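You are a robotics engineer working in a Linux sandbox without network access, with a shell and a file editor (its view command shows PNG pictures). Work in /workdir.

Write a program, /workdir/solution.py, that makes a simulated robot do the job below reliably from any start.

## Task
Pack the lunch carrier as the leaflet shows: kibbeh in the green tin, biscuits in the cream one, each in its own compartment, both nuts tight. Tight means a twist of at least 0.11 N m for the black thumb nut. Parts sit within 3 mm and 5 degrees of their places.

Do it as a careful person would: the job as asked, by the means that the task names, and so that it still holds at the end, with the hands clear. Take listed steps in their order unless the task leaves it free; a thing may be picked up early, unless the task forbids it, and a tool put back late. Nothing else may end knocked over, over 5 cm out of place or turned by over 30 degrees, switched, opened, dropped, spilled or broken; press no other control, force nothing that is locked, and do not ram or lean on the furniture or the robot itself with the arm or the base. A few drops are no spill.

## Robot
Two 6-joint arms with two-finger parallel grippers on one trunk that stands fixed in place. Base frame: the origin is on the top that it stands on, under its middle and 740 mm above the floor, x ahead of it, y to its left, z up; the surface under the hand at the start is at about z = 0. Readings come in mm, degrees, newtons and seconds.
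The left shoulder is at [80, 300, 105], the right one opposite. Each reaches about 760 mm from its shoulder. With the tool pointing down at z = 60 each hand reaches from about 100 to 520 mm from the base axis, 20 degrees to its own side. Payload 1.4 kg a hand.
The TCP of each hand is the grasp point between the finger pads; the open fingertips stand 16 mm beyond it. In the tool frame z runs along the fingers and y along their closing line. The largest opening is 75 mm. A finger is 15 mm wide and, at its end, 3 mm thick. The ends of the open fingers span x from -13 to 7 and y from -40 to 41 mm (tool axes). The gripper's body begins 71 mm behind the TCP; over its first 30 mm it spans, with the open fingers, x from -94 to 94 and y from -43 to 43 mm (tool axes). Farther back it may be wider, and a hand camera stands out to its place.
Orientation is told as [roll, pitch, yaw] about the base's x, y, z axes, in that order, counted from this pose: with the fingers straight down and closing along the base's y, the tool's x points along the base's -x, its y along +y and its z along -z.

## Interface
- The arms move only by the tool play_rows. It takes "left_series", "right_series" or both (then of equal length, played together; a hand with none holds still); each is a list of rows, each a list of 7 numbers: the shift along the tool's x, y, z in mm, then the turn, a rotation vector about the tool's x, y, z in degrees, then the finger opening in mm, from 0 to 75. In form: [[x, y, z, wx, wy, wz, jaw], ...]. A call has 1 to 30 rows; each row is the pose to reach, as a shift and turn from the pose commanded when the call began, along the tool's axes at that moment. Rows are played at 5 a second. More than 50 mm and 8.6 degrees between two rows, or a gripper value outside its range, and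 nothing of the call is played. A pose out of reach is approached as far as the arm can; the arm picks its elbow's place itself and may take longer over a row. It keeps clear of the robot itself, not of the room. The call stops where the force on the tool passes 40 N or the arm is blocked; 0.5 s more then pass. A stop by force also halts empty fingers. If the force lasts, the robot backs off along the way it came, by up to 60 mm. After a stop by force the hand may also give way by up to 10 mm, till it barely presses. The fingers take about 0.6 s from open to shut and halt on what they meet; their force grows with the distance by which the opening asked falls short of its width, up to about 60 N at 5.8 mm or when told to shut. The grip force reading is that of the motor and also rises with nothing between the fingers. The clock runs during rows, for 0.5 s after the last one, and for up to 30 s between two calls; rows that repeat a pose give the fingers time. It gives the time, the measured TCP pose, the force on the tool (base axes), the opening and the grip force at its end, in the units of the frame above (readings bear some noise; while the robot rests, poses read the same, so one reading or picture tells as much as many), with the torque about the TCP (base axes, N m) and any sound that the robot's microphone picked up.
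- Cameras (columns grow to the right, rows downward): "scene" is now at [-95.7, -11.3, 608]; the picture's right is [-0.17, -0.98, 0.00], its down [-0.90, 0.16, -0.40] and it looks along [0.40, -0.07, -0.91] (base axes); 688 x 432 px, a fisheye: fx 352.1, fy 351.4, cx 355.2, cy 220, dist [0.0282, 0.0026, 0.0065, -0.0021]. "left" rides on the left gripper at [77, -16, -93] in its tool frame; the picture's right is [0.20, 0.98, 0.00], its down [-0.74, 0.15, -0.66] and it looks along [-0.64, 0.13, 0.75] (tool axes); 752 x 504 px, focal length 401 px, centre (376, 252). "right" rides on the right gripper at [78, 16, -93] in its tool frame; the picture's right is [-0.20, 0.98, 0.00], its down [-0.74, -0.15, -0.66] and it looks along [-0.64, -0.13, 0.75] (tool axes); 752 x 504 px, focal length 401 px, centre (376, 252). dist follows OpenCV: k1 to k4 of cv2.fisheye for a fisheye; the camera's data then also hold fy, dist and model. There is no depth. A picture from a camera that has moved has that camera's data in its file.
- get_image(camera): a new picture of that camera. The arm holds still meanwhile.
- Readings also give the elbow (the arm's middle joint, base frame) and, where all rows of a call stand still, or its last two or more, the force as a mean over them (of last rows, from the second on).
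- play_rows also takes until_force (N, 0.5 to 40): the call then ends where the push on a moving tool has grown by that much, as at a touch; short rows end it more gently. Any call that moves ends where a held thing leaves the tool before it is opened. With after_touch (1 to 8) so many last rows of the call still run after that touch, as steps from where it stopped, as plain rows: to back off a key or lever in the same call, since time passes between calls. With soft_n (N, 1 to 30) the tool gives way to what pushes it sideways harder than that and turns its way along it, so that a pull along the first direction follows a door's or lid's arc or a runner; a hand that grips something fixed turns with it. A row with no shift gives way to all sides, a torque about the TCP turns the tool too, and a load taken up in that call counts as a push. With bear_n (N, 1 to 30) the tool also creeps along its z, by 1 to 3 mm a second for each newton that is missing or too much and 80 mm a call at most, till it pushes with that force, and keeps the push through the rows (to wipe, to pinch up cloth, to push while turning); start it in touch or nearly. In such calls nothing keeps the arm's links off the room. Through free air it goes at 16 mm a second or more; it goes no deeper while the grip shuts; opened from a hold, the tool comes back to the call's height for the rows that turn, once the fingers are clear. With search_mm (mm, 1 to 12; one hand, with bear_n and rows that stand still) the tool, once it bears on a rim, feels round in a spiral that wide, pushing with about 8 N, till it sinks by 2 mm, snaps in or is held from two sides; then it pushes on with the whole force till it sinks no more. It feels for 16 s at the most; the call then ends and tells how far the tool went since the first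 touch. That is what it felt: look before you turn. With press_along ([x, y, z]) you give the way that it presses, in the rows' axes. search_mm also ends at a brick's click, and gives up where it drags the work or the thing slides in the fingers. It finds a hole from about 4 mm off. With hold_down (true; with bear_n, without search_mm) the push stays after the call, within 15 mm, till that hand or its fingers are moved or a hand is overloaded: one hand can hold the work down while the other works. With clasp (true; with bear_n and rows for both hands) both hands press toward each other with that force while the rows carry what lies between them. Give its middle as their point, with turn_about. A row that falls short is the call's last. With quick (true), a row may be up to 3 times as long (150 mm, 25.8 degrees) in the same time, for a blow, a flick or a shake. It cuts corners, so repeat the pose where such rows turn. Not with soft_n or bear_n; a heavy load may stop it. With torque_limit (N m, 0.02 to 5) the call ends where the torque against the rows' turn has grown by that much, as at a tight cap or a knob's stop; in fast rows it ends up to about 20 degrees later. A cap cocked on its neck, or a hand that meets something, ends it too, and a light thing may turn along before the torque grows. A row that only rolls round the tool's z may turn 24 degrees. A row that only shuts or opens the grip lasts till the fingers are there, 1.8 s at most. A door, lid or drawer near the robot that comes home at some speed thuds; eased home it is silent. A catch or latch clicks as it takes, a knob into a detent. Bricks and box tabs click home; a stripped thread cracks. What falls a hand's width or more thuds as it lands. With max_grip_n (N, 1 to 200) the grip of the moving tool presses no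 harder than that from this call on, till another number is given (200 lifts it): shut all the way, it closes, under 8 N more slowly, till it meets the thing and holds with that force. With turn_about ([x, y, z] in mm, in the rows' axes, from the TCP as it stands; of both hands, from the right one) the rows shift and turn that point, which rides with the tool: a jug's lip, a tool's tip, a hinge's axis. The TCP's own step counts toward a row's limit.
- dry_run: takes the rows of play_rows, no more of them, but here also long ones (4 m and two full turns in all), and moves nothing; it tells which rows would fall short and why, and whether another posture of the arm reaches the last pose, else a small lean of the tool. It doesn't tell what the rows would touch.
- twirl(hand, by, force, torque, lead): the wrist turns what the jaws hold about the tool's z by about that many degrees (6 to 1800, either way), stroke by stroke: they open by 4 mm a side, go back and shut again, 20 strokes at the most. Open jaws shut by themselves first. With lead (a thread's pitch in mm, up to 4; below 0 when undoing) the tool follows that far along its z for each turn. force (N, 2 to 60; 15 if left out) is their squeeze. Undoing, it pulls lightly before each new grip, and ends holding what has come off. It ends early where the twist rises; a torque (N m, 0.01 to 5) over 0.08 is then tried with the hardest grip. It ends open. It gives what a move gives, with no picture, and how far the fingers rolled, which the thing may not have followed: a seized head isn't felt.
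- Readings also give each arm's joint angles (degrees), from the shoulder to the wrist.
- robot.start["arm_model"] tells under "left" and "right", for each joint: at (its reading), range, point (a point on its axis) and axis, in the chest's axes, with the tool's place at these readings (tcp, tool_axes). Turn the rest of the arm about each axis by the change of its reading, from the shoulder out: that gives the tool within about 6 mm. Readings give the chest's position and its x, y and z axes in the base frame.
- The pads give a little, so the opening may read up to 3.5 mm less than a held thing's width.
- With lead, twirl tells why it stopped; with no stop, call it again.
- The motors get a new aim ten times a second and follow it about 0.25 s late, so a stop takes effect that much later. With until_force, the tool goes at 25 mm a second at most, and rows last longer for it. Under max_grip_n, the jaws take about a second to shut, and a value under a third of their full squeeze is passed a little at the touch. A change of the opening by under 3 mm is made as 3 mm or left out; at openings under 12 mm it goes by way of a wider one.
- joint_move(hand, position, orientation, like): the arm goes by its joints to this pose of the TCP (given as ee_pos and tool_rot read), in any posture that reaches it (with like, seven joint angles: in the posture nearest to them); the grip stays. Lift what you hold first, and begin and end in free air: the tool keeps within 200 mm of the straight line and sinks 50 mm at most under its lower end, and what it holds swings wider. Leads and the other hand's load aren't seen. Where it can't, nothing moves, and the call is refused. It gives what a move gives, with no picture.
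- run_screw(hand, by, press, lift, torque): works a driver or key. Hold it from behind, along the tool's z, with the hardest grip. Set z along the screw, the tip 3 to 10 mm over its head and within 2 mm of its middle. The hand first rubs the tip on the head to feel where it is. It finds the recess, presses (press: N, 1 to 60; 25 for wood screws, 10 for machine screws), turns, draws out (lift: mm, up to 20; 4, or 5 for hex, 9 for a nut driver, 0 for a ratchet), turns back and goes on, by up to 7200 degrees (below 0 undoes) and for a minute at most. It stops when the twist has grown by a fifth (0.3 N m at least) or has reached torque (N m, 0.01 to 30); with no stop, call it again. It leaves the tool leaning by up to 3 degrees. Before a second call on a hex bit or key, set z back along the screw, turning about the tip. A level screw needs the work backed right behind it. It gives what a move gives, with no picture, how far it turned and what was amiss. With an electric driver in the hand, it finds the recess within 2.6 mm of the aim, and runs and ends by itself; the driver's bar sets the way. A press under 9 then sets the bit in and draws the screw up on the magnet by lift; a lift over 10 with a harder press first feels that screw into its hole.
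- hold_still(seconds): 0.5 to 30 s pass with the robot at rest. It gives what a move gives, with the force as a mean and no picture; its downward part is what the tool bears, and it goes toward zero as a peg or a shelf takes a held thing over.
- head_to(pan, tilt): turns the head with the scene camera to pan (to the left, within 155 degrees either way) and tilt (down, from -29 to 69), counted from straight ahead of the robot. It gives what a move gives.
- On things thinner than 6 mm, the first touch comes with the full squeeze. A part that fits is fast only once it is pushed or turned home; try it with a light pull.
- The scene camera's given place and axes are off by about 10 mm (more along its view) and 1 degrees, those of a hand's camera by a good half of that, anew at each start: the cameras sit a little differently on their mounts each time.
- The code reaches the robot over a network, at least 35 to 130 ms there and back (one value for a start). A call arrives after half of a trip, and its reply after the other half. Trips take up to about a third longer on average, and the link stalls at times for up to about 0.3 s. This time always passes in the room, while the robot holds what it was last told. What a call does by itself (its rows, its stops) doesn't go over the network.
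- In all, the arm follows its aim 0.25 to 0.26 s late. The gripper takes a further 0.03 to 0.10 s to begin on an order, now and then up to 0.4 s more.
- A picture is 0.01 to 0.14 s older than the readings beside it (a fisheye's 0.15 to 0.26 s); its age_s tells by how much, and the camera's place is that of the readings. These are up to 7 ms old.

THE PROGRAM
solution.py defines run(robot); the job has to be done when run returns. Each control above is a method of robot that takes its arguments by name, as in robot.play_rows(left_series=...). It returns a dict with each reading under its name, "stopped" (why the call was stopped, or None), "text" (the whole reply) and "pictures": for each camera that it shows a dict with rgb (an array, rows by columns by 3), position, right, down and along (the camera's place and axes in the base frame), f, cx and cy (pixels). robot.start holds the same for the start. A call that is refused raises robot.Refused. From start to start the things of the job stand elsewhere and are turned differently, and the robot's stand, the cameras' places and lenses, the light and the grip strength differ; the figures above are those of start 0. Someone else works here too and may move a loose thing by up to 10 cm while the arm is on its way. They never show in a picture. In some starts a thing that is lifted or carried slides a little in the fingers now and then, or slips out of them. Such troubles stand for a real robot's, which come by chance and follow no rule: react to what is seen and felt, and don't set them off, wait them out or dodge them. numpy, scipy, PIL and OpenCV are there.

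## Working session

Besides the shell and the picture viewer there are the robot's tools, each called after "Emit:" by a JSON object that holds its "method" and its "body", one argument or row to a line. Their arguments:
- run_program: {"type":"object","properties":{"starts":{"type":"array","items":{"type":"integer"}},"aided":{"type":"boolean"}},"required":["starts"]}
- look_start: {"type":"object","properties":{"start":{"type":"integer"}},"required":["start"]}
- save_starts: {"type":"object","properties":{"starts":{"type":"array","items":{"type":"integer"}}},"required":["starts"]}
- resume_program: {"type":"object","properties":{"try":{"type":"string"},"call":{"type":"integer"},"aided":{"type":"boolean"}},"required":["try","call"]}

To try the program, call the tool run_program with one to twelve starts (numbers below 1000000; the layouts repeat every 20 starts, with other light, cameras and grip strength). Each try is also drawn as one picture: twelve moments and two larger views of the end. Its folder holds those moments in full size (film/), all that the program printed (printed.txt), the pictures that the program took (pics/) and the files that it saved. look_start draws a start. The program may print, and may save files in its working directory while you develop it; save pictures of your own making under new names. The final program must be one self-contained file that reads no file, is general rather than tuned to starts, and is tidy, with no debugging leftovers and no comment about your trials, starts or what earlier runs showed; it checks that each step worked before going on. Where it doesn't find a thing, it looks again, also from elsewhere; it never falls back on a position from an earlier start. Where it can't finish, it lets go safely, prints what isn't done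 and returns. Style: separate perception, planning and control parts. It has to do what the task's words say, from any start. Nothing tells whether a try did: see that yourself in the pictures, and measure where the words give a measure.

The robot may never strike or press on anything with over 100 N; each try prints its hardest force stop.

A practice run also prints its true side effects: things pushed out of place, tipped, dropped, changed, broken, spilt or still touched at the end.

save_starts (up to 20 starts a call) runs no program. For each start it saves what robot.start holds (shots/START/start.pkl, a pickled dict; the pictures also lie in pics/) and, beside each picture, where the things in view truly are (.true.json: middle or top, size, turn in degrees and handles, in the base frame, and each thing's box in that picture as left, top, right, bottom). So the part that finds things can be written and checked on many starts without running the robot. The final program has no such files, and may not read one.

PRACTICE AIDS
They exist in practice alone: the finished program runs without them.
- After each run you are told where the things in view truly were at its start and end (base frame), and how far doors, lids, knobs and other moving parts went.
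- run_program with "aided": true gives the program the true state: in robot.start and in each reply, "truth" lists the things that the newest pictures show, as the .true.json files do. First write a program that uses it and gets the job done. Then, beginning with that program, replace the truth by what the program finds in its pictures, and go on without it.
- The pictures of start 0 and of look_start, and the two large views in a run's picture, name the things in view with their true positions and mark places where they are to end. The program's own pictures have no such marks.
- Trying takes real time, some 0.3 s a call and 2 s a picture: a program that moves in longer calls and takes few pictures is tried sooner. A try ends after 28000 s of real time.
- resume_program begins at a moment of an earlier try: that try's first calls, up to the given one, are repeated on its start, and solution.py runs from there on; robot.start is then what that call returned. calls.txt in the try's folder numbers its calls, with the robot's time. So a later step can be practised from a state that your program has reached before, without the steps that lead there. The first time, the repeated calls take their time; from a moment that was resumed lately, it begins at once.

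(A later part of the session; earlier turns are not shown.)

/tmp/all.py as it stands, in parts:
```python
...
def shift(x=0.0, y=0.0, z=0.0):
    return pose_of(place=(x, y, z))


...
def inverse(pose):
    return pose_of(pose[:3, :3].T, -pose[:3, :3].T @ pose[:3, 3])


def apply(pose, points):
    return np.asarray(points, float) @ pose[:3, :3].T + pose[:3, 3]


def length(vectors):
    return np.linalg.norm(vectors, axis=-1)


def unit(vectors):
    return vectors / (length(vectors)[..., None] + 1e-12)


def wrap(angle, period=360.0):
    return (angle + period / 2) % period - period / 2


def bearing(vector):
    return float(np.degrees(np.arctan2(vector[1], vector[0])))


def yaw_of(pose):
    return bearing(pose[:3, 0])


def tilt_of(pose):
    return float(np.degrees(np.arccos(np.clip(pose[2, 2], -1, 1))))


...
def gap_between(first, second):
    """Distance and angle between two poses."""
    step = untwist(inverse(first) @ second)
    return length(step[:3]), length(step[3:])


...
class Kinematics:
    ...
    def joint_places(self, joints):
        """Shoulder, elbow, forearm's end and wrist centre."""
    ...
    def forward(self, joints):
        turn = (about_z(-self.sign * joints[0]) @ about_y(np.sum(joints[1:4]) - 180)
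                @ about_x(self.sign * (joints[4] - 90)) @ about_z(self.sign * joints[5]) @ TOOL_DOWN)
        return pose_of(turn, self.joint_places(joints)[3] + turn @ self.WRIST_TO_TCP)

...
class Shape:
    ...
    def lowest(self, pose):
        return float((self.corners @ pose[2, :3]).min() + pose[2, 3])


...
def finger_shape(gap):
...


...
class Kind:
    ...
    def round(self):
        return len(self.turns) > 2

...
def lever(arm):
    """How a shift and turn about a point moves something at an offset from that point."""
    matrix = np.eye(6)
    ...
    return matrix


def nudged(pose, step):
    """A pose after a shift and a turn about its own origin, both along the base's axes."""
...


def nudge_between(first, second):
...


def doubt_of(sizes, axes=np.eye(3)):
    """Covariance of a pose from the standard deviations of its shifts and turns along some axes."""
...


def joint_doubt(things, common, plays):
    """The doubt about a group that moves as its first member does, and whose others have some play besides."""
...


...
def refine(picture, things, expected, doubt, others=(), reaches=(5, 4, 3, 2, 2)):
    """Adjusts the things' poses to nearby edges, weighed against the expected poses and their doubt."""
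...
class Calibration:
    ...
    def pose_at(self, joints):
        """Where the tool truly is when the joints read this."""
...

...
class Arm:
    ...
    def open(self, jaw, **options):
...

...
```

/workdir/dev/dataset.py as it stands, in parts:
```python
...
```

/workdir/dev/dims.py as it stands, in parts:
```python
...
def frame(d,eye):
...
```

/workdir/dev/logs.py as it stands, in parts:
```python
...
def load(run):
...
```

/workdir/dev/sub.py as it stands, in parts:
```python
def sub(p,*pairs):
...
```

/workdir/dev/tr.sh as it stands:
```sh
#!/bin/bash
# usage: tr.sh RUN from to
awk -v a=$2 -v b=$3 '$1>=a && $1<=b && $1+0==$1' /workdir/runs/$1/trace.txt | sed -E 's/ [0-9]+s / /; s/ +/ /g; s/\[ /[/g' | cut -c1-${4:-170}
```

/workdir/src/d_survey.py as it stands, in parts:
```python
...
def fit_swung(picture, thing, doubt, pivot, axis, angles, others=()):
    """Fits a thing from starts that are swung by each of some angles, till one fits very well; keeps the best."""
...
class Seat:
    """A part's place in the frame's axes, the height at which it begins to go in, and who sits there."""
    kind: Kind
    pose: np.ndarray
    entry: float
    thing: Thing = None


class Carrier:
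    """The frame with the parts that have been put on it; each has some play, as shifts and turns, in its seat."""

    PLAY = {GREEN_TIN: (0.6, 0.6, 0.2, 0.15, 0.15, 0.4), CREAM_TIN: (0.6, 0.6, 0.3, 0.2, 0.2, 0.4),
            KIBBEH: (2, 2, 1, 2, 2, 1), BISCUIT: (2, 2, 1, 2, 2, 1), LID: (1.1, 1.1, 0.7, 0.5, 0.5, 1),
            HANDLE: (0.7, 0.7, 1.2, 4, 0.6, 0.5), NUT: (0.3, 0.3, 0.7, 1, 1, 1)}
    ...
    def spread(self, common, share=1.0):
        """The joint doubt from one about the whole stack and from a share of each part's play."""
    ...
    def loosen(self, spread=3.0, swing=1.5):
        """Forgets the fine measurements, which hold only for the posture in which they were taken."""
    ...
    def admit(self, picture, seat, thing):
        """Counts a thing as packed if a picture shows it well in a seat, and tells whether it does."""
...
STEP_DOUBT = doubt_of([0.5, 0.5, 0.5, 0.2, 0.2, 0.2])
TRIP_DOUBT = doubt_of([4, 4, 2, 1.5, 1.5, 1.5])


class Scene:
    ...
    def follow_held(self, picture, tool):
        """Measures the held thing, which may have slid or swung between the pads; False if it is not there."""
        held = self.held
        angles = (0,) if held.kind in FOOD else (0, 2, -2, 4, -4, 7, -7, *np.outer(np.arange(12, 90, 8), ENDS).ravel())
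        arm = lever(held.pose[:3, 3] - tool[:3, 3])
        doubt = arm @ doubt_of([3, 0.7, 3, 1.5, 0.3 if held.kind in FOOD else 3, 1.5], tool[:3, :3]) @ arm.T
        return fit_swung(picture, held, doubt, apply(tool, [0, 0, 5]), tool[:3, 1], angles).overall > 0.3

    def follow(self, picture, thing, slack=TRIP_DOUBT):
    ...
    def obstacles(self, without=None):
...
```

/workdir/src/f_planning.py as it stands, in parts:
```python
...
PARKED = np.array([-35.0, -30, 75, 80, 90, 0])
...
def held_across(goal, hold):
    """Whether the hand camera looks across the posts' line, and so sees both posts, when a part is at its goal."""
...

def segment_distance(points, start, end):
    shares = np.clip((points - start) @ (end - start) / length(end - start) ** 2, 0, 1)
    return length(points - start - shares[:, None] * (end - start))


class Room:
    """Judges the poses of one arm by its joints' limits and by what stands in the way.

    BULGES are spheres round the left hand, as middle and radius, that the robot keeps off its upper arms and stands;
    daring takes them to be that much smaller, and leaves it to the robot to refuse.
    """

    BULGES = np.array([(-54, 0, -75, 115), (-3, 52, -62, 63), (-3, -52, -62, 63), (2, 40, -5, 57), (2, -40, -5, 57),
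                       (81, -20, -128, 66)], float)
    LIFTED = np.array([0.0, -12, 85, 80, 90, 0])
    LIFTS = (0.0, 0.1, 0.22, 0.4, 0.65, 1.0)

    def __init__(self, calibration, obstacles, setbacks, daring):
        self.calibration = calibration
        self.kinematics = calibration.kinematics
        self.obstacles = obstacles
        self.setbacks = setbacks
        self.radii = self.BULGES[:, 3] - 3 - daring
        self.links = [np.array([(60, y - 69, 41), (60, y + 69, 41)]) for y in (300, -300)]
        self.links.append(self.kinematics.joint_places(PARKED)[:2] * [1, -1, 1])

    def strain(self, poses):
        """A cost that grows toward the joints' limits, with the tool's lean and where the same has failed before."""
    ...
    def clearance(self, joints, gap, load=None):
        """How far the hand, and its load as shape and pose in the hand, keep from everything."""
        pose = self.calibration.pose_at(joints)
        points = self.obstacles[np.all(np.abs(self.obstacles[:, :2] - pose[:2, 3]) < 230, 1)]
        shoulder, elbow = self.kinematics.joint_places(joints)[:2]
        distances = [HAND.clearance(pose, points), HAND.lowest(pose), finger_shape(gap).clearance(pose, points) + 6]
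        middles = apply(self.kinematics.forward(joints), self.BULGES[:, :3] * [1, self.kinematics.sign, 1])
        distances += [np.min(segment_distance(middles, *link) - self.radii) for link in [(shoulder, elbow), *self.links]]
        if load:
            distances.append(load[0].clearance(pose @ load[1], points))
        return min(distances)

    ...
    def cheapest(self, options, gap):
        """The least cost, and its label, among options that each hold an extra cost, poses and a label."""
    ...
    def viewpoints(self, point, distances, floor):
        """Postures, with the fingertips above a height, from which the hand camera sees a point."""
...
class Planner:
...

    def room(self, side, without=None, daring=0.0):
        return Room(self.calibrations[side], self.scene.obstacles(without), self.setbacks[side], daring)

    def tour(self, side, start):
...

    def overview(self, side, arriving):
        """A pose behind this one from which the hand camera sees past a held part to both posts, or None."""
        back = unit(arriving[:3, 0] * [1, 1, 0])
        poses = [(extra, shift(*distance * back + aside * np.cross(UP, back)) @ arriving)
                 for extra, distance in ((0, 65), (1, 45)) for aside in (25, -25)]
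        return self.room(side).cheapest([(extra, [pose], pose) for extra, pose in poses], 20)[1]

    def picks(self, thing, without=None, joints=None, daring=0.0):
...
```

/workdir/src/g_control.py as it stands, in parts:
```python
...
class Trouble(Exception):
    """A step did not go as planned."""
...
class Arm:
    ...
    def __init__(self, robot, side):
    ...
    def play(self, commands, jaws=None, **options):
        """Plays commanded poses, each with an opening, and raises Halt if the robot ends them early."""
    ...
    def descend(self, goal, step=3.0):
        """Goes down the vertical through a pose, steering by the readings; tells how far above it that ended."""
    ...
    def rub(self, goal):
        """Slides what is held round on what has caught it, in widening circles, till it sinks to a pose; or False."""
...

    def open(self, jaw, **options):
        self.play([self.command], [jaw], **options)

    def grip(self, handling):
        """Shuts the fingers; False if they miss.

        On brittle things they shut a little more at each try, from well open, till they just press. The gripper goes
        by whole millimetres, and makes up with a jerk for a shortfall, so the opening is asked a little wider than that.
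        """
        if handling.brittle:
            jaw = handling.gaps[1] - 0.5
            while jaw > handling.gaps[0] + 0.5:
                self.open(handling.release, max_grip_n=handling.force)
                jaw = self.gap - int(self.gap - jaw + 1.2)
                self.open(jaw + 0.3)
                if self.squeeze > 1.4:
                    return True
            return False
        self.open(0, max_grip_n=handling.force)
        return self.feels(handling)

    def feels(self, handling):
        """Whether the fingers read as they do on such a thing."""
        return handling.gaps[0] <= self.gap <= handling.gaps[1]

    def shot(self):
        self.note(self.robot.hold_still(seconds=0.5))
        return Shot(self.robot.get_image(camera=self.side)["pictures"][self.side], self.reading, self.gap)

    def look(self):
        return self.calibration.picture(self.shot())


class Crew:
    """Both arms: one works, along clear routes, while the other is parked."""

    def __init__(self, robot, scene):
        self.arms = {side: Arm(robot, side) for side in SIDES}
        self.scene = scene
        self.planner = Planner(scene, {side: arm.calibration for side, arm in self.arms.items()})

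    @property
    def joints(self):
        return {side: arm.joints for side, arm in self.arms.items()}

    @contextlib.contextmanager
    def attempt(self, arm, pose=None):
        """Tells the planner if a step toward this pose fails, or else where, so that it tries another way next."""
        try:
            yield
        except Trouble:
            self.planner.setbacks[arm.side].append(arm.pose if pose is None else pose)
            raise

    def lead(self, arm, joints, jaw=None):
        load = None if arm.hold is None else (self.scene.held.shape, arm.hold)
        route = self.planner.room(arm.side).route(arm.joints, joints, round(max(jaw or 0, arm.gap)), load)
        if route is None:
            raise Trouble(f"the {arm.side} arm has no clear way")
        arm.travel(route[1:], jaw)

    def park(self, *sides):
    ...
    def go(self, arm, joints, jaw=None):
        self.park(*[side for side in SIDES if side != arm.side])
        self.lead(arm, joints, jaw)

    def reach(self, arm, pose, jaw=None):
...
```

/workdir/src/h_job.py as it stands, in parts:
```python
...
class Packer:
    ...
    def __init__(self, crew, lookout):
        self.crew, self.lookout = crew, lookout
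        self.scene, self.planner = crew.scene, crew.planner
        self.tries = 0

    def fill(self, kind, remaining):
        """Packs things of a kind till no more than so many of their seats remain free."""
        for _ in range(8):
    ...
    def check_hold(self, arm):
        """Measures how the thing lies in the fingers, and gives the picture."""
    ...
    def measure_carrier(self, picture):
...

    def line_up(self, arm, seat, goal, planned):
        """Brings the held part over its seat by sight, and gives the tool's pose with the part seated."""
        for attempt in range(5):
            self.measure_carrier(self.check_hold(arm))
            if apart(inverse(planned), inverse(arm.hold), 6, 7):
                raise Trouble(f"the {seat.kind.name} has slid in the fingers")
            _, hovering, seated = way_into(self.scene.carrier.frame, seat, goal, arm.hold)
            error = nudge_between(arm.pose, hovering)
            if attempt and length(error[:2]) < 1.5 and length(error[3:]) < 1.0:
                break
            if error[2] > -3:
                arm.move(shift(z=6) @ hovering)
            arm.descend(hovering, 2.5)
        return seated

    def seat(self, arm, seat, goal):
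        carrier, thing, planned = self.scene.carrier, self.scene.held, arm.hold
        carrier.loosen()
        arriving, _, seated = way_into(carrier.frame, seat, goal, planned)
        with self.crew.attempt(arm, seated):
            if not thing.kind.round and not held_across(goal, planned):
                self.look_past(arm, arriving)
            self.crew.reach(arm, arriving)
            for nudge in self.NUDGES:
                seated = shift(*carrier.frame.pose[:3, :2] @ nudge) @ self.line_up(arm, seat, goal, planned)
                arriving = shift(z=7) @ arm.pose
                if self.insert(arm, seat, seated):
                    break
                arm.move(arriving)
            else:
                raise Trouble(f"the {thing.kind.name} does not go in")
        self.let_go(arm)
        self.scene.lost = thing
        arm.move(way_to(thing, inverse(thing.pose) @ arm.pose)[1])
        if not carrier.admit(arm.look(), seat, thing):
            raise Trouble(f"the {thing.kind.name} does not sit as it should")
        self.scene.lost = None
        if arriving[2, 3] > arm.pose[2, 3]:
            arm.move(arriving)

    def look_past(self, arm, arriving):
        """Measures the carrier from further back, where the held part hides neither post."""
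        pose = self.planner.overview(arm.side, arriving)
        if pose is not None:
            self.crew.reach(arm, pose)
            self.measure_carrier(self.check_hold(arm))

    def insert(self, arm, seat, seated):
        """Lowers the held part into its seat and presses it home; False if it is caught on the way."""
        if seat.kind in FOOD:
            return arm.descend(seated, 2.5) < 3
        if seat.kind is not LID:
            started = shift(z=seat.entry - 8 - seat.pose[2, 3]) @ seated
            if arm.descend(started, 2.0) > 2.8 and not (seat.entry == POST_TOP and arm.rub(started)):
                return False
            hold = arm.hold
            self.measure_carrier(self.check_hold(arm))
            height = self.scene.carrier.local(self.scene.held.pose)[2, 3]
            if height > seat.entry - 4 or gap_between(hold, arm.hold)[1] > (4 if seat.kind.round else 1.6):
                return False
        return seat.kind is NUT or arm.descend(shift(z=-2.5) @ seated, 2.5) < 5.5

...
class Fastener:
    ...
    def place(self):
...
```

View /tmp/a.png

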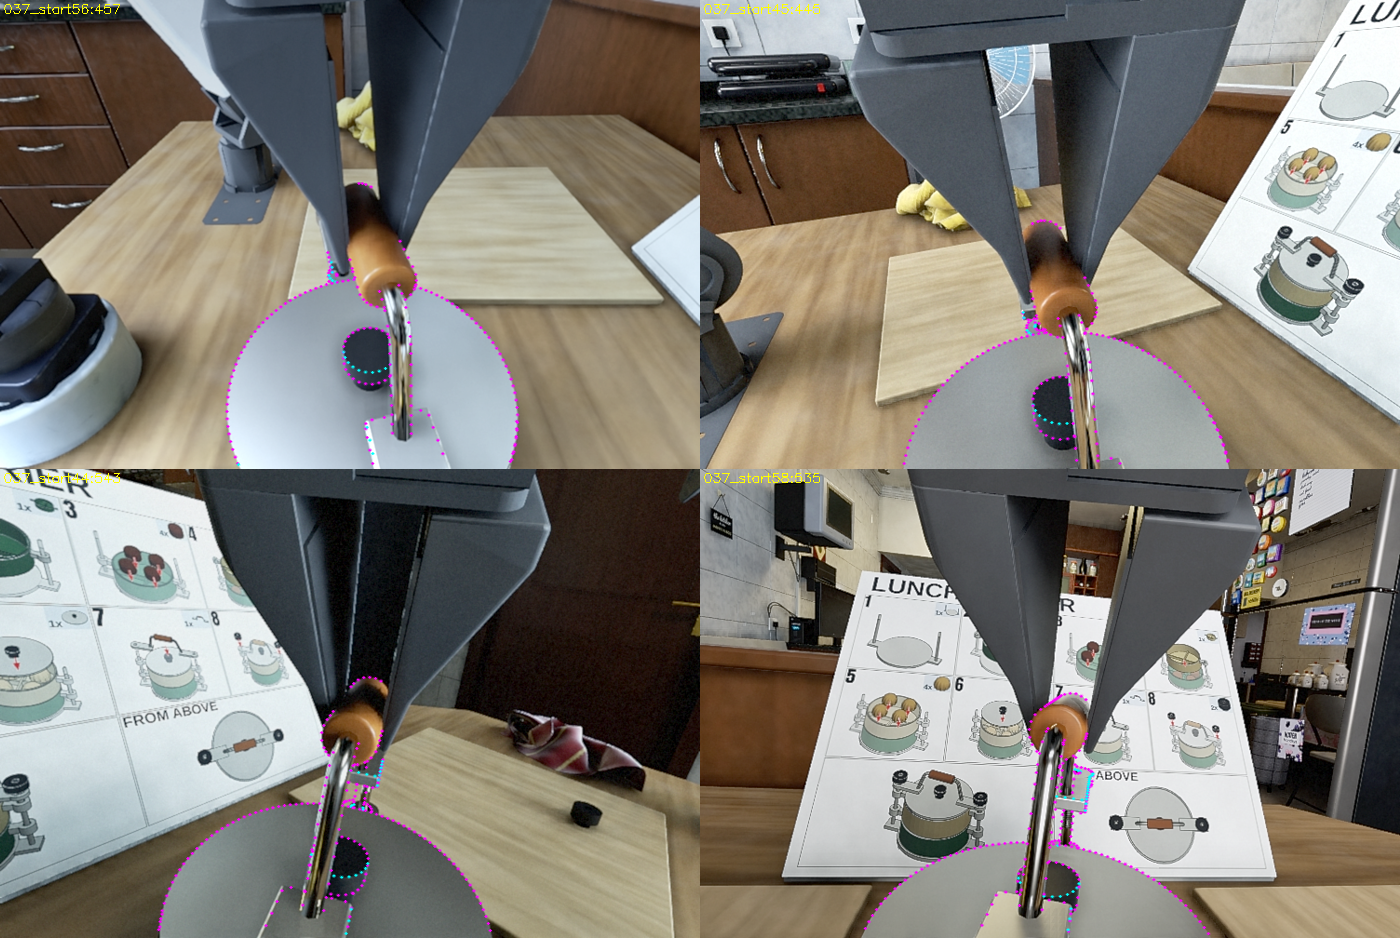

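```bash
cd /workdir && cat runs/03[4-7]_start*/trace.txt | grep " recover " | sed -E 's/^[0-9]+ [0-9]+s recover //; s/[0-9.]+/#/g' | cut -c1-110 | sort | uniq -c | sort -rn | head -40; echo; grep -c "" /dev/null; grep -H "heard" runs/03[4-7]_start*/trace.txt | sed -E 's/runs.//; s/.trace.txt//' | cut -c1-120 | head -40
```

```text
     63 Trouble('the biscuit is not where it was')
     23 Halt('stopped in row # (right hand): the held thing left the tool; the commanded pose is now the measured one'
     22 Trouble('the handle has slid in the fingers')
     18 Trouble('neither arm can get hold of the nut')
     14 Halt('stopped in row # (left hand): the held thing left the tool; the commanded pose is now the measured one')
     13 Trouble('the handle does not go in')
     10 Trouble('the nut does not go in')
     10 Trouble('neither arm can get hold of the biscuit')
      7 Trouble('the kibbeh lies otherwise than it seemed')
      7 Trouble('neither arm can get hold of the kibbeh')
      6 Trouble('the kibbeh is not where it was')
      6 Trouble('the kibbeh has moved')
      6 Trouble('the fingers missed the biscuit')
      5 Trouble('the fingers met something above the nut')
      5 Halt("left hand out of reach, approached as far as the arm can: row # (row #: the arm would meet the robot's b
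      3 Trouble('the nut is not where it was')
      3 Trouble('the handle does not sit as it should')
      3 Trouble('the fingers do not get round the nut')
      3 Trouble('the biscuit has slid in the fingers')
      2 Trouble('the nut has moved')
      2 Trouble('the nut does not sit as it should')
      2 Trouble('the kibbeh gets no nearer to its seat')
      2 Trouble('the green tin is not where it was')
      1 ValueError('min() iterable argument is empty')
      1 Trouble('the kibbeh has slid in the fingers')
      1 Trouble('the handle has moved')
      1 Trouble('the green tin has moved')
      1 Trouble('the cream tin lies otherwise than it seemed')
      1 Trouble('the biscuit has moved')
      1 Trouble('the biscuit has left the fingers')
      1 Trouble('neither arm can get hold of the handle')
      1 Halt('stopped in row # (left hand): the force on the tool passed its limit at # N (the readings are from after
      1 Halt('row # steps farther than a row can; nothing moved')
      1 Halt('left hand out of reach, approached as far as the arm can: row # (row #: the arm would meet the other arm
      1 Halt("right hand out of reach, approached as far as the arm can: row # (row #: the arm would meet the robot's 
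      1 Astray('the carrier is not where it was')
      1 # #s TROUBLE recover Halt('stopped in row # (right hand): the held thing left the tool; the commanded pose is 

0
035_start1:1416 1800s !! {'heard': 'thud'}
035_start11:779 1075s !! {'heard': 'thud'}
035_start4:553 789s !! {'heard': 'crash'}
036_start21:520 756s !! {'stopped': 'stopped in row 1 (right hand): the held thing left the tool; the commanded pose is 
036_start21:624 929s !! {'stopped': 'stopped in row 1 (left hand): the held thing left the tool; the commanded pose is n
036_start21:688 1023s !! {'heard': 'crash'}
036_start23:546 952s !! {'heard': 'crash'}
036_start23:602 1072s !! {'stopped': 'stopped in row 1 (right hand): the held thing left the tool; the commanded pose is
036_start23:660 1178s !! {'stopped': 'stopped in row 1 (right hand): the held thing left the tool; the commanded pose is
036_start24:439 681s !! {'stopped': 'stopped in row 1 (left hand): the held thing left the tool; the commanded pose is n
036_start24:475 758s !! {'stopped': 'stopped in row 1 (left hand): the held thing left the tool; the commanded pose is n
036_start27:571 850s !! {'stopped': 'stopped in row 1 (right hand): the held thing left the tool; the commanded pose is 
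036_start27:620 973s !! {'stopped': 'stopped in row 1 (right hand): the held thing left the tool; the commanded pose is 
036_start29:523 826s !! {'heard': 'crash'}
036_start29:591 924s !! {'stopped': 'stopped in row 1 (left hand): the held thing left the tool; the commanded pose is n
036_start29:624 976s !! {'stopped': 'stopped in row 1 (left hand): the held thing left the tool; the commanded pose is n
036_start30:449 646s !! {'heard': 'crash'}
036_start30:560 782s !! {'stopped': 'stopped in row 1 (left hand): the held thing left the tool; the commanded pose is n
036_start31:695 1035s !! {'stopped': 'stopped in row 1 (right hand): the held thing left the tool; the commanded pose is
036_start35:601 1031s !! {'stopped': 'stopped in row 1 (left hand): the held thing left the tool; the commanded pose is 
036_start36:443 664s !! {'heard': 'crash'}
036_start36:502 732s !! {'stopped': 'stopped in row 1 (right hand): the held thing left the tool; the commanded pose is 
036_start36:715 1044s !! {'stopped': 'stopped in row 1 (left hand): the held thing left the tool; the commanded pose is 
036_start37:489 835s !! {'stopped': 'stopped in row 1 (right hand): the held thing left the tool; the commanded pose is 
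036_start37:517 878s !! {'stopped': 'stopped in row 1 (right hand): the held thing left the tool; the commanded pose is 
036_start37:593 1055s !! {'stopped': 'stopped in row 1 (right hand): the held thing left the tool; the commanded pose is
036_start37:624 1136s !! {'heard': 'crash'}
036_start39:746 1233s !! {'stopped': 'stopped in row 1 (right hand): the held thing left the tool; the commanded pose is
037_start51:620 898s !! {'heard': 'crash'}
037_start56:1258 1725s !! {'stopped': 'stopped in row 8 (left hand): the held thing left the tool; the commanded pose is
```

```bash
cd /workdir && grep -H "held thing left\|thud" runs/03[3457]_start*/trace.txt | grep '!!' | sed -E 's/runs.//; s/.trace.txt//' | cut -c1-100; dev/tq.sh 037_start56 1195 1262 140 | tail -32; echo; grep -H "has slid" runs/03[3457]_start*/trace.txt | grep recover | sed -E 's/runs.//; s/.trace.txt//' | grep -v handle
```

```text
033_start0:550 691s !! {'stopped': 'stopped in row 8 (right hand): the held thing left the tool; the
035_start1:1416 1800s !! {'heard': 'thud'}
035_start11:779 1075s !! {'heard': 'thud'}
035_start3:571 898s !! {'stopped': 'stopped in row 3 (right hand): the held thing left the tool; the
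035_start9:641 984s !! {'stopped': 'stopped in row 5 (left hand): the held thing left the tool; the 
037_start44:348 400s !! {'stopped': 'stopped in row 1 (right hand): the held thing left the tool; th
037_start47:201 284s !! {'stopped': 'stopped in row 1 (right hand): the held thing left the tool; th
037_start47:231 312s !! {'stopped': 'stopped in row 1 (right hand): the held thing left the tool; th
037_start47:247 333s !! {'stopped': 'stopped in row 1 (right hand): the held thing left the tool; th
037_start47:255 340s !! {'stopped': 'stopped in row 1 (right hand): the held thing left the tool; th
037_start47:279 364s !! {'stopped': 'stopped in row 1 (right hand): the held thing left the tool; th
037_start47:285 371s !! {'stopped': 'stopped in row 1 (right hand): the held thing left the tool; th
037_start47:289 375s !! {'stopped': 'stopped in row 1 (right hand): the held thing left the tool; th
037_start47:303 394s !! {'stopped': 'stopped in row 1 (right hand): the held thing left the tool; th
037_start47:363 466s !! {'stopped': 'stopped in row 1 (right hand): the held thing left the tool; th
037_start47:371 474s !! {'stopped': 'stopped in row 1 (right hand): the held thing left the tool; th
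037_start51:555 806s !! {'stopped': 'stopped in row 1 (right hand): the held thing left the tool; th
037_start52:96 174s !! {'stopped': 'stopped in row 1 (right hand): the held thing left the tool; the
037_start52:132 210s !! {'stopped': 'stopped in row 1 (right hand): the held thing left the tool; th
037_start52:338 428s !! {'stopped': 'stopped in row 1 (right hand): the held thing left the tool; th
037_start52:973 1403s !! {'stopped': 'stopped in row 1 (right hand): the held thing left the tool; t
037_start56:1258 1725s !! {'stopped': 'stopped in row 8 (left hand): the held thing left the tool; t
037_start57:81 144s !! {'stopped': 'stopped in row 1 (right hand): the held thing left the tool; the
037_start57:107 168s !! {'stopped': 'stopped in row 1 (right hand): the held thing left the tool; th
037_start57:129 188s !! {'stopped': 'stopped in row 1 (right hand): the held thing left the tool; th
037_start57:179 236s !! {'stopped': 'stopped in row 1 (right hand): the held thing left the tool; th
037_start57:185 242s !! {'stopped': 'stopped in row 1 (right hand): the held thing left the tool; th
037_start57:725 1012s !! {'stopped': 'stopped in row 5 (left hand): the held thing left the tool; th
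037_start57:1053 1382s !! {'stopped': 'stopped in row 6 (right hand): the held thing left the tool; 
037_start59:120 193s !! {'stopped': 'stopped in row 1 (right hand): the held thing left the tool; th
037_start59:150 227s !! {'stopped': 'stopped in row 1 (right hand): the held thing left the tool; th
037_start59:937 1282s !! {'stopped': 'stopped in row 1 (right hand): the held thing left the tool; t
1204 descend left 8.4 err[1.1 1.3 8.4 0.7 -0.3 0.1]
1208 rub False err[5.4 5.8 7.6 1.6 -1.2 0.1]
1208 insert False [1.4 -0.5 28.5]
1211 fit658 follow_held m0.50 handle err[4.6 0.9 -0.1] y-2.3 t3.8/12
1211 fit666 measure m0.88 frame err[0.8 2.4 0.2] y-0.7 t0.5/0 lid err[-0.6 0.7 -0.6] t0.8/0
1216 descend left -0.4 err[-0.2 -0.7 -0.4 0.2 -0.2 -0. ]
1218 fit672 follow_held m0.50 handle err[6.9 -1.1 -2.8] y-5.4 t7.1/9
1218 fit694 measure m0.87 frame err[1.8 2.3 0.3] y-0.8 t0.4/0 lid err[0.2 0.3 -0.6] t0.8/0
1218 TROUBLE seat Trouble('the handle has slid in the fingers')
1218 recover Trouble('the handle has slid in the fingers')
1221 fit695 follow_held m0.52 handle err[5.5 -1.6 -1.8] y-5.2 t6.4/8
1221 advance handle
1221 set_down
1224 fit706 follow_held m0.52 handle err[5.2 -1.2 -4.6] y-4.2 t3.0/10
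1233 descend left 0.6 err[0.1 -0.1 0.6 0.2 -0. -0. ]
1236 advance handle
1236 choose left lean26 cost3.1 at[371.3 -20.6 32.2]
1240 fit711 examine m0.56 handle err[-0.1 -2.4 -0.5] y-0.7 t2.8/0
1240 fit712 examine m0.76 handle err[-0. -3.5 -3.1] y-0.9 t1.1/0
1240 fit713 examine m0.67 handle err[-0. 0. 1.7] y-0.1 t2.0/0
1240 fit714 examine m0.69 handle err[0.2 -1.9 -1.9] y-0.5 t2.0/0
1240 fit715 examine m0.63 handle err[0.2 -6.7 -3.6] y-1.8 t5.7/0
1240 choose left lean24 cost2.6 at[365. -24.5 23.9]
1243 fit717 examine m0.79 handle err[-0. -3.5 -2.9] y-0.6 t0.6/0
1253 descend left -0.0 err[-0.4 -0.7 -0. -0.1 -0.1 -0.1]
1254 grip jaw0 gap14.8 f60.3
1257 fit719 follow_held m0.75 handle err[0.2 0.1 -0.3] y0.2 t1.2/0
1257 seat [0. 0. 92.] heading-1
1258 !! {'stopped': 'stopped in row 8 (left hand): the held thing left the tool; the commanded pose is now the measured one', 'heard': 'thud
1258 TROUBLE seat Halt('stopped in row 8 (left hand): the held thing left the tool; the commanded pose is now the measured one')
1258 recover Halt('stopped in row 8 (left hand): the held thing left the tool; the commanded pose is now the measured one')
1262 search_carrier handle

035_start16:523 842s recover Trouble('the biscuit has slid in the fingers')
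037_start44:981 1313s recover Trouble('the biscuit has slid in the fingers')
```

```bash
cd /workdir && for s in 57 44; do awk '/advance lid/{f=1} /advance handle/{f=0} f' runs/037_start$s/trace.txt | grep -E "measure|seat|descend|accept|TROUB" | sed -E 's/ [0-9]+s / /; s/ +/ /g' | cut -c1-120; python - <<EOF
import pickle
L=pickle.load(open('runs/037_start$s/log.pkl','rb')); last=None
for i,e in enumerate(L):
    t=e.get('out',{}).get('truth')
    if t and e['call']=='get_image':
        t=t['things'] if isinstance(t,dict) else t
        f=[(x['centre'][:2],x['yaw']) for x in t if 'frame' in x['name']]
        if f and f!=last and i<1350: print(i,f[0],end='; '); last=f
print()
EOF
done
```

```text
1048 descend left 0.4 err[ 0.5 0.5 0.4 0.1 -0.1 0.3]
1052 seat [ 0. 0. 82.] heading-60
1053 !! {'stopped': 'stopped in row 6 (right hand): the held thing left the tool; the commanded pose is now the measured
1053 TROUBLE seat Halt('stopped in row 6 (right hand): the held thing left the tool; the commanded pose is now the measu
1053 recover Halt('stopped in row 6 (right hand): the held thing left the tool; the commanded pose is now the measured o
1072 descend left -2.3 err[-0.4 0.7 -2.3 0.1 0.2 -0. ]
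1076 seat [ 0. 0. 82.] heading-135
1079 fit544 measure m0.46 frame err[ 0.6 1.6 -0.6] y7.1 t0.6/0 biscuit err[ 2.6 4.7 -0.6] t0.6/0
1082 descend left 1.3 err[-0.5 0.9 1.3 -0. -0. 0.1]
1084 fit546 measure m0.50 frame err[ 0.7 1.7 -0.7] y7.4 t0.4/0 biscuit err[ 2.8 4.9 -0.7] t0.4/0
1092 descend left 3.3 err[ 0.2 -1.4 3.3 -0.4 -0.3 -0.1]
1096 fit547 measure m0.58 frame err[ 0.1 0.5 -0.4] y7.2 t0.5/0 lid err[-0.3 2.2 0.6] t0.8/0
1096 accept True [-0.2 0.3 1.1 0.6 1.2 -1.1]
5 ([178.0, 157.0], 88.0); 
1029 descend left 0.9 err[-0.1 0.4 0.9 -0.1 0. 0.3]
1033 seat [ 0. 0. 82.] heading134
1036 fit502 measure m0.64 frame err[-0.3 0.7 -0.8] y2.9 t0.2/0 biscuit err[-1.4 -1.8 -0.8] t0.2/0
1040 descend left -2.0 err[-0.6 -0.5 -2. 0. 0.1 -0.2]
1042 fit504 measure m0.60 frame err[ 0.9 -0. -0.5] y2.8 t0.5/0 biscuit err[-0.2 -2.5 -0.5] t0.5/0
1046 descend left -0.0 err[-0.2 0.4 -0. -0.2 0.1 0.1]
1048 fit506 measure m0.63 frame err[ 0.7 0.3 -0.3] y2.8 t0.4/0 biscuit err[-0.4 -2.2 -0.3] t0.4/0
1055 descend left 3.9 err[ 0.1 1.4 3.9 0.4 -0.1 0. ]
1059 fit507 measure m0.78 frame err[ 0.6 0.9 -0.3] y2.7 t0.4/0 lid err[2.4 1.9 0.1] t0.8/1
1059 accept True [-1.1 0.7 1.4 0.3 0.4 0.5]
5 ([287.0, 153.0], 116.0); 
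```

```bash
cd /workdir && cat > /tmp/p3.py <<'EOF'
import sys; sys.argv=['x']
exec(open('/workdir/dev/fits.py').read())
import glob
for d in sorted(glob.glob('/workdir/runs/03[57]_*')):
    L=pickle.load(open(d+'/log.pkl','rb')); F,S=pickle.load(open(d+'/fits.pkl','rb')); out=[]
    for n,f in enumerate(F):
        if f['who']=='measure' and f['tool'] is None:
            tr=L[f['call']]['out']['truth']; tr=tr['things'] if isinstance(tr,dict) else tr
            x=[x for x in tr if 'frame' in x['name']]
            if x: out.append(f"{n}:k{len(f['kinds'])} m{f['match']@f['evidence']/f['evidence'].sum():.2f} {wrap(yaw_of(f['before'][0])-x[0]['yaw'],180):.1f}>{wrap(yaw_of(f['after'][0])-x[0]['yaw'],180):.1f}")
    print(d[-11:],' | '.join(out[:6]))
EOF
python /tmp/p3.py
```

```text
/035_start1 803:k13 m0.75 -0.5>-0.2
035_start10 712:k12 m0.71 1.4>0.3
035_start11 522:k13 m0.73 -0.0>0.4
035_start12 194:k3 m0.67 -0.2>-0.4 | 274:k5 m0.65 1.8>-0.3 | 291:k5 m0.66 -0.3>-0.4 | 310:k5 m0.65 -0.4>-0.4 | 602:k15 m0.58 -13.9>-12.9 | 605:k15 m0.57 -14.5>-14.6
035_start15 328:k5 m0.66 0.3>0.0 | 381:k5 m0.67 0.0>-0.0 | 399:k5 m0.66 -0.0>-0.0 | 637:k5 m0.67 -0.0>0.0 | 700:k5 m0.67 0.0>-0.0
035_start16 198:k3 m0.67 0.2>-0.1 | 222:k3 m0.67 -0.1>-0.3 | 597:k14 m0.73 -0.5>-0.1 | 600:k14 m0.74 -0.1>-0.1 | 604:k14 m0.73 -0.1>-0.1 | 607:k14 m0.73 -0.1>-0.1
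035_start17 297:k5 m0.51 -0.2>-1.2 | 741:k5 m0.52 -1.2>-1.5 | 759:k5 m0.53 -1.5>-1.5
035_start18 
035_start19 539:k5 m0.68 0.5>0.5 | 648:k7 m0.69 -0.5>-0.3 | 807:k14 m0.75 0.3>-0.1 | 817:k14 m0.75 -0.1>-0.3 | 827:k14 m0.75 -0.3>-0.3 | 848:k14 m0.75 -0.3>-0.2
/035_start3 97:k1 m0.85 0.1>0.3 | 116:k1 m0.85 0.3>0.4 | 310:k5 m0.66 0.0>0.3 | 442:k7 m0.67 0.5>-0.0
/035_start4 360:k9 m0.69 -0.9>-1.3 | 380:k9 m0.70 -1.3>-1.5
/035_start9 494:k9 m0.69 0.9>0.6 | 794:k12 m0.69 0.0>0.6
037_start41 385:k8 m0.69 -0.4>-0.5 | 501:k13 m0.78 0.5>-0.6
037_start43 303:k5 m0.64 0.3>0.2 | 347:k5 m0.65 0.2>0.1 | 565:k7 m0.68 0.4>-0.4
037_start44 321:k7 m0.73 -0.3>-0.8 | 445:k10 m0.71 -0.1>-1.0
037_start45 328:k7 m0.68 -0.4>-0.1
037_start47 511:k14 m0.76 -0.5>-0.4 | 515:k14 m0.76 -0.4>-0.4 | 522:k14 m0.76 -0.4>-0.5 | 526:k14 m0.77 -0.5>-0.4 | 530:k14 m0.76 -0.4>-0.4 | 533:k14 m0.76 -0.4>-0.4
037_start50 439:k14 m0.73 -0.2>0.3
037_start51 65:k1 m0.80 -0.2>-0.4 | 477:k10 m0.68 -0.5>0.0 | 519:k10 m0.69 0.0>0.1 | 565:k10 m0.68 0.1>0.1 | 612:k10 m0.68 0.1>0.0 | 834:k10 m0.68 0.0>0.0
037_start52 297:k5 m0.64 0.3>-0.8 | 322:k5 m0.63 -0.8>-1.0 | 353:k5 m0.63 -1.0>-0.5 | 569:k10 m0.68 -0.3>-0.1
037_start56 726:k12 m0.76 -0.8>-0.3
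037_start57 336:k5 m0.63 -1.1>0.4 | 390:k6 m0.62 0.5>0.7 | 533:k11 m0.60 0.6>6.1 | 745:k12 m0.76 -0.3>0.0 | 976:k14 m0.76 0.1>-0.6 | 979:k14 m0.77 -0.6>-0.5
037_start58 1284:k12 m0.70 -0.5>-0.3 | 1287:k12 m0.71 -0.1>-0.3
037_start59 143:k2 m0.67 1.1>0.5 | 622:k13 m0.76 0.9>0.6 | 655:k14 m0.78 0.1>-0.5
```

```bash
cd /workdir && python - <<'EOF'
import pickle,numpy as np
np.set_printoptions(suppress=True,precision=1,linewidth=200)
for run,side,n in (('037_start52','right',973),('037_start59','right',937),('037_start51','right',555),('037_start47','right',231)):
    L=pickle.load(open(f'runs/{run}/log.pkl','rb'))
    for i in range(n-2,n+2):
        e=L[i]; o=e['out']; r=e['kw'].get(side+'_series')
        print(run[-2:],i,e['call'],r and (len(r),round(r[-1][6],2)),o[side+'_finger_gap'],o[side+'_finger_force'],o[side+'_ee_pos'],(o.get('stopped') or '')[:20])
EOF
```

```text
52 971 play_rows (1, 33.7) 33.7 1.3 [375.4, -122.5, 30.5] 
52 972 play_rows (1, 39.0) 38.8 0.0 [375.4, -122.5, 30.6] 
52 973 play_rows (1, 33.1) 33.2 2.8 [375.4, -122.5, 30.6] stopped in row 1 (ri
52 974 play_rows (1, 41.2) 41.1 0.1 [375.4, -122.5, 30.6] 
59 935 play_rows (1, 31.9) 32.3 3.3 [315.8, 31.1, 111.6] 
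59 936 play_rows (1, 31.9) 32.3 3.0 [315.2, 30.6, 108.9] 
59 937 play_rows (1, 31.9) 31.9 0.9 [315.6, 31.1, 107.2] stopped in row 1 (ri
59 938 play_rows (5, 31.9) 31.9 0.5 [316.3, 30.9, 150.1] 
51 553 hold_still None 32.2 1.9 [253.8, -323.0, 56.7] Traceback (most recent call last):
  File "<stdin>", line 7, in <module>
KeyError: 'right_finger_gap'
```

```bash
cd /workdir && cp -r src /tmp/src_ctx9 && python - <<'EOF'
exec(open('dev/sub.py').read())
# ---- control
sub('src/g_control.py',
'''    def open(self, jaw, **options):
        self.play([self.command], [jaw], **options)

    def grip(self, handling):
        """Shuts the fingers; False if they miss.

        On brittle things they shut a little more at each try, from well open, till they just press. The gripper goes
        by whole millimetres, and makes up with a jerk for a shortfall, so the opening is asked a little wider than that.
        """
        if handling.brittle:
            jaw = handling.gaps[1] - 0.5
            while jaw > handling.gaps[0] + 0.5:
                self.open(handling.release, max_grip_n=handling.force)
                jaw = self.gap - int(self.gap - jaw + 1.2)
                self.open(jaw + 0.3)
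                if self.squeeze > 1.4:
                    return True
            return False
        self.open(0, max_grip_n=handling.force)
        return self.feels(handling)
''',
'''    def open(self, jaw, **options):
        try:
            self.play([self.command], [jaw], **options)
        except Halt as halt:
            if "left the tool" not in str(halt):
                raise

    def grip(self, handling):
        """Shuts the fingers; False if they miss."""
        if handling.brittle:
            return self.feel_for(handling)
        self.open(0, max_grip_n=handling.force)
        return self.feels(handling)

    def feel_for(self, handling):
        """Shuts the fingers a little more at each try, from well open, till they just press; False if they miss.

        The gripper goes by whole millimetres from where it truly is, and makes up with a jerk for a shortfall
        of half a millimetre, so the opening is asked wider by a little less than that.
        """
        jaw, spare = handling.gaps[1] - 0.5, 0.38
        while jaw > handling.gaps[0] + 0.5:
            gap = self.gauge(handling)
            jaw = gap - int(gap - jaw + 1.2)
            self.open(jaw + spare)
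            if self.squeeze > 1.4:
                return True
            if self.gap > jaw + 0.6:
                jaw, spare = jaw + 1, spare - 0.12
        return False

    def gauge(self, handling):
        """Opens the fingers and tells how far, finer than it reads: each opening falls otherwise on the sensor's steps."""
        gaps = []
        for more in (2, 7, 1, 4, 0):
            self.open(self.gap + round(handling.release + more - self.gap), max_grip_n=handling.force)
            gaps.append(self.gap)
        errors = wrap(np.array(gaps) - self.gap, 1.0)
        return self.gap + (errors.min() + errors.max()) / 2
''',
'''    @contextlib.contextmanager
    def attempt(''','''    def partner(self, arm):
        return next(other for other in self.arms.values() if other is not arm)

    @contextlib.contextmanager
    def attempt(''',
'''        route = self.planner.room(arm.side).route(arm.joints, joints, round(max(jaw or 0, arm.gap)), load)
''','''        room = self.planner.room(arm.side, beside=self.partner(arm).joints)
        route = room.route(arm.joints, joints, round(max(jaw or 0, arm.gap)), load)
''',
'''        self.park(*[side for side in SIDES if side != arm.side])
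''','''        self.park(self.partner(arm).side)
''',
'''    """Both arms: one works, along clear routes, while the other is parked."""''','''    """Both arms: one works, along clear routes, while the other is parked or looks on."""''')
# ---- planning
sub('src/f_planning.py',
'''def segment_distance(points, start, end):
    shares = np.clip((points - start) @ (end - start) / length(end - start) ** 2, 0, 1)
    return length(points - start - shares[:, None] * (end - start))
''','''def segment_distances(points, segments):
    """For each segment, given by its two ends, the distance of each point."""
    offsets, ways = points - segments[:, :1], segments[:, 1:] - segments[:, :1]
    shares = np.clip((offsets * ways).sum(-1) / length(ways) ** 2, 0, 1)
    return length(offsets - shares[..., None] * ways)
''',
'''    BULGES are spheres round the left hand, as middle and radius, that the robot keeps off its upper arms and stands;
    daring takes them to be that much smaller, and leaves it to the robot to refuse.
''','''    BULGES are spheres round the left hand, as middle and radius, that the robot keeps off its links and stands, and
    further off the other hand; daring takes them to be that much smaller, and leaves it to the robot to refuse.
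''',
'''    def __init__(self, calibration, obstacles, setbacks, daring):''','''    def __init__(self, calibration, obstacles, setbacks, daring, beside):''',
'''        self.radii = self.BULGES[:, 3] - 3 - daring
        self.links = [np.array([(60, y - 69, 41), (60, y + 69, 41)]) for y in (300, -300)]
        self.links.append(self.kinematics.joint_places(PARKED)[:2] * [1, -1, 1])
''','''        self.bulges = self.BULGES[:, :3] * [1, self.kinematics.sign, 1]
        hand = apply(self.kinematics.forward(beside), self.bulges[[0, -1, 3, 4]])
        places = self.kinematics.joint_places(beside)
        other_arm = np.array([*zip(places, places[1:]), hand[:2], hand[2:]]) * [1, -1, 1]
        self.links = np.concatenate([[[(60, y - 69, 41), (60, y + 69, 41)] for y in (300, -300)], other_arm])
        self.radii = self.BULGES[:, 3] - 3 - daring + np.array([0, 0, 0, 0, 0, 0, 70, 30])[:, None]
''',
'''        shoulder, elbow = self.kinematics.joint_places(joints)[:2]
        distances = [HAND.clearance(pose, points), HAND.lowest(pose), finger_shape(gap).clearance(pose, points) + 6]
        middles = apply(self.kinematics.forward(joints), self.BULGES[:, :3] * [1, self.kinematics.sign, 1])
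        distances += [np.min(segment_distance(middles, *link) - self.radii) for link in [(shoulder, elbow), *self.links]]
''','''        links = np.concatenate([[self.kinematics.joint_places(joints)[:2]], self.links])
        distances = [HAND.clearance(pose, points), HAND.lowest(pose), finger_shape(gap).clearance(pose, points) + 6,
                     np.min(segment_distances(apply(self.kinematics.forward(joints), self.bulges), links) - self.radii)]
''',
'''    def room(self, side, without=None, daring=0.0):
        return Room(self.calibrations[side], self.scene.obstacles(without), self.setbacks[side], daring)
''','''    def room(self, side, without=None, daring=0.0, beside=PARKED):
        return Room(self.calibrations[side], self.scene.obstacles(without), self.setbacks[side], daring, beside)
''',
'''    def overview(self, side, arriving):
        """A pose behind this one from which the hand camera sees past a held part to both posts, or None."""
        back = unit(arriving[:3, 0] * [1, 1, 0])
        poses = [(extra, shift(*distance * back + aside * np.cross(UP, back)) @ arriving)
                 for extra, distance in ((0, 65), (1, 45)) for aside in (25, -25)]
        return self.room(side).cheapest([(extra, [pose], pose) for extra, pose in poses], 20)[1]
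''','''    def vantages(self, side, beside):
        """Postures, beside one of the other arm, from which a hand camera sees both posts; near and slantwise ones first."""
        calibration, room = self.calibrations[side], self.room(side, beside=beside)
        tops = self.scene.carrier.frame.pose @ shift(z=POST_TOP)

        def cost(joints):
            pose = calibration.pose_at(joints)
            eye = (inverse(tops) @ pose @ calibration.mount)[:3, 3]
            rise = bearing([length(eye[:2]), eye[2]])
            return length(eye) / 40 + ((bearing(np.abs(eye)) - 55) / 25) ** 2 + ((rise - 35) / 15) ** 2 + room.strain([pose])

        return sorted(room.viewpoints(tops[:3, 3], range(220, 421, 40), 70), key=cost)
''')
# ---- survey
sub('src/d_survey.py',
'''        arm = lever(held.pose[:3, 3] - tool[:3, 3])
        doubt = arm @ doubt_of([3, 0.7, 3, 1.5, 0.3 if held.kind in FOOD else 3, 1.5], tool[:3, :3]) @ arm.T
        return fit_swung(picture, held, doubt, apply(tool, [0, 0, 5]), tool[:3, 1], angles).overall > 0.3
''','''        return fit_swung(picture, held, self.slack(tool), apply(tool, [0, 0, 5]), tool[:3, 1], angles).overall > 0.3

    def slack(self, tool):
        """The doubt about the held thing: it may slide and swing between the pads, and the handle may roll there."""
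        held = self.held
        arm = lever(held.pose[:3, 3] - tool[:3, 3])
        if held.kind is HANDLE:
            return arm @ doubt_of([3, 0.5, 3, 2.5, 3, 0.3], held.pose[:3, :3]) @ arm.T
        return arm @ doubt_of([3, 0.7, 3, 1.5, 0.3 if held.kind in FOOD else 3, 1.5], tool[:3, :3]) @ arm.T

    def cross_check(self, picture, tool):
        """Corrects the held part and the carrier by the other hand's picture; False if that does not show them.

        What both seem to be off by is put down to that hand's place.
        """
        carrier, held = self.carrier, self.held
        things = [*carrier.things, held]
        expected = [thing.pose for thing in things]
        unseen = carrier.spread(doubt_of([2, 0, 1.5, 0, 0, 3], carrier.frame.pose[:3, :3]), 0.0)
        doubt = block_diag(carrier.doubt + unseen, self.slack(tool))
        total = doubt + joint_doubt(things, ARM_DOUBT, [np.zeros((6, 6))] * len(carrier.things))
        fit(picture, carrier.things, total[:-6, :-6], [held])
        held.pose = shift(*(carrier.frame.pose - expected[0])[:3, 3]) @ held.pose
        fit_swung(picture, held, self.slack(tool) + 9 * STEP_DOUBT, held.middle, held.pose[:3, 1], (0, 3, -3, 6, -6), carrier.things)
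        result = refine(picture, things, expected, total, reaches=(3, 2, 2))
        seen = min(result.overall, result.match[-1]) > 0.4
        share = seen * doubt @ np.linalg.inv(total)
        steps = share @ np.concatenate([nudge_between(pose, thing.pose) for pose, thing in zip(expected, things)])
        for thing, pose, step in zip(things, expected, steps.reshape(-1, 6)):
            thing.pose = nudged(pose, step)
        carrier.doubt = (doubt - share @ (total - result.doubt) @ share.T)[:-6, :-6]
        return seen
''',
'''TRIP_DOUBT = doubt_of([4, 4, 2, 1.5, 1.5, 1.5])
''','''TRIP_DOUBT = doubt_of([4, 4, 2, 1.5, 1.5, 1.5])
ARM_DOUBT = doubt_of([4, 4, 4, 0.6, 0.6, 0.6])
''',
'''    entry: float
    thing: Thing = None
''','''    entry: float
    thing: Thing = None

    def has_entered(self, local):
        """Whether a part with this pose in the frame's axes has each of its eyes round a post."""
        spots = np.outer(ENDS, [0 if self.kind.round else POST_X, 0, 0])
        eyes, posts = apply(local, spots), apply(self.pose, spots * np.sign(local[0, 0]))
        return bool(np.all(eyes[:, 2] < self.entry - 3.5) and np.all(length((eyes - posts)[:, :2]) < 5))
''')
# ---- job
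sub('src/h_job.py',
'''        self.tries = 0

    def fill''','''        self.tries = 0
        self.observer = None

    def fill''',
'''    def line_up(self, arm, seat, goal, planned):
        """Brings the held part over its seat by sight, and gives the tool's pose with the part seated."""
        for attempt in range(5):
            self.measure_carrier(self.check_hold(arm))
''','''    def sight(self, arm):
        """Measures the held part and the carrier, with the other hand's camera too if that looks on."""
        self.measure_carrier(self.check_hold(arm))
        if self.observer:
            picture = self.observer.look()
            picture.blockers += [(finger_shape(round(arm.gap)), arm.pose), (HAND, arm.pose)]
            if not self.scene.cross_check(picture, arm.pose):
                raise Trouble(f"the other hand does not see the {self.scene.held.kind.name} over the carrier")
            arm.hold = inverse(arm.pose) @ self.scene.held.pose

    def call_observer(self, arm):
        """Brings the other hand to where it sees the posts, and gives it; None if there is no such place."""
        other = self.crew.partner(arm)
        for joints in self.planner.vantages(other.side, arm.joints)[:4]:
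            with contextlib.suppress(Trouble), self.crew.attempt(other, other.calibration.pose_at(joints)):
                self.crew.lead(other, joints, 75)
                return other
        return None

    def line_up(self, arm, seat, goal, planned):
        """Brings the held part over its seat by sight, and gives the tool's pose with the part seated."""
        for attempt in range(5):
            self.sight(arm)
''',
'''            if not thing.kind.round and not held_across(goal, planned):
                self.look_past(arm, arriving)
            self.crew.reach(arm, arriving)
''','''            self.crew.reach(arm, arriving)
            self.observer = None if thing.kind.round or held_across(goal, planned) else self.call_observer(arm)
''',
'''                if self.insert(arm, seat, seated):''','''                if self.insert(arm, seat, goal, seated):''',
'''        if not carrier.admit(arm.look(), seat, thing):
''','''        if self.observer:
            carrier.loosen()
        if not carrier.admit((self.observer or arm).look(), seat, thing):
''',
'''    def look_past(self, arm, arriving):
        """Measures the carrier from further back, where the held part hides neither post."""
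        pose = self.planner.overview(arm.side, arriving)
        if pose is not None:
            self.crew.reach(arm, pose)
            self.measure_carrier(self.check_hold(arm))

    def insert(self, arm, seat, seated):''','''    def insert(self, arm, seat, goal, seated):''',
'''            if arm.descend(started, 2.0) > 2.8 and not (seat.entry == POST_TOP and arm.rub(started)):
                return False
            hold = arm.hold
            self.measure_carrier(self.check_hold(arm))
            height = self.scene.carrier.local(self.scene.held.pose)[2, 3]
            if height > seat.entry - 4 or gap_between(hold, arm.hold)[1] > (4 if seat.kind.round else 1.6):
                return False
''','''            if arm.descend(started, 2.0) > 2.8 and not (seat.kind is NUT and arm.rub(started)):
                return False
            self.sight(arm)
            local = self.scene.carrier.local(self.scene.held.pose)
            if not seat.has_entered(local) or tilt_of(local) > 8:
                return False
            seated = shift(z=goal[2, 3] - local[2, 3]) @ arm.pose
''')
EOF
grep -n "def insert" -A 18 src/h_job.py
```

```text
270:    def insert(self, arm, seat, goal, seated):
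271-        """Lowers the held part into its seat and presses it home; False if it is caught on the way."""
272-        if seat.kind in FOOD:
273-            return arm.descend(seated, 2.5) < 3
274-        if seat.kind is not LID:
275-            started = shift(z=seat.entry - 8 - seat.pose[2, 3]) @ seated
276-            if arm.descend(started, 2.0) > 2.8 and not (seat.kind is NUT and arm.rub(started)):
277-                return False
278-            self.sight(arm)
279-            local = self.scene.carrier.local(self.scene.held.pose)
280-            if not seat.has_entered(local) or tilt_of(local) > 8:
281-                return False
282-            seated = shift(z=goal[2, 3] - local[2, 3]) @ arm.pose
283-        return seat.kind is NUT or arm.descend(shift(z=-2.5) @ seated, 2.5) < 5.5
284-
285-    def back_off(self, arm):
286-        """Lifts the hand straight out of whatever it is in, and finds out whether it still holds its thing."""
287-        shapes = [(finger_shape(round(arm.gap)), arm.pose)]
288-        if arm.hold is not None:
```

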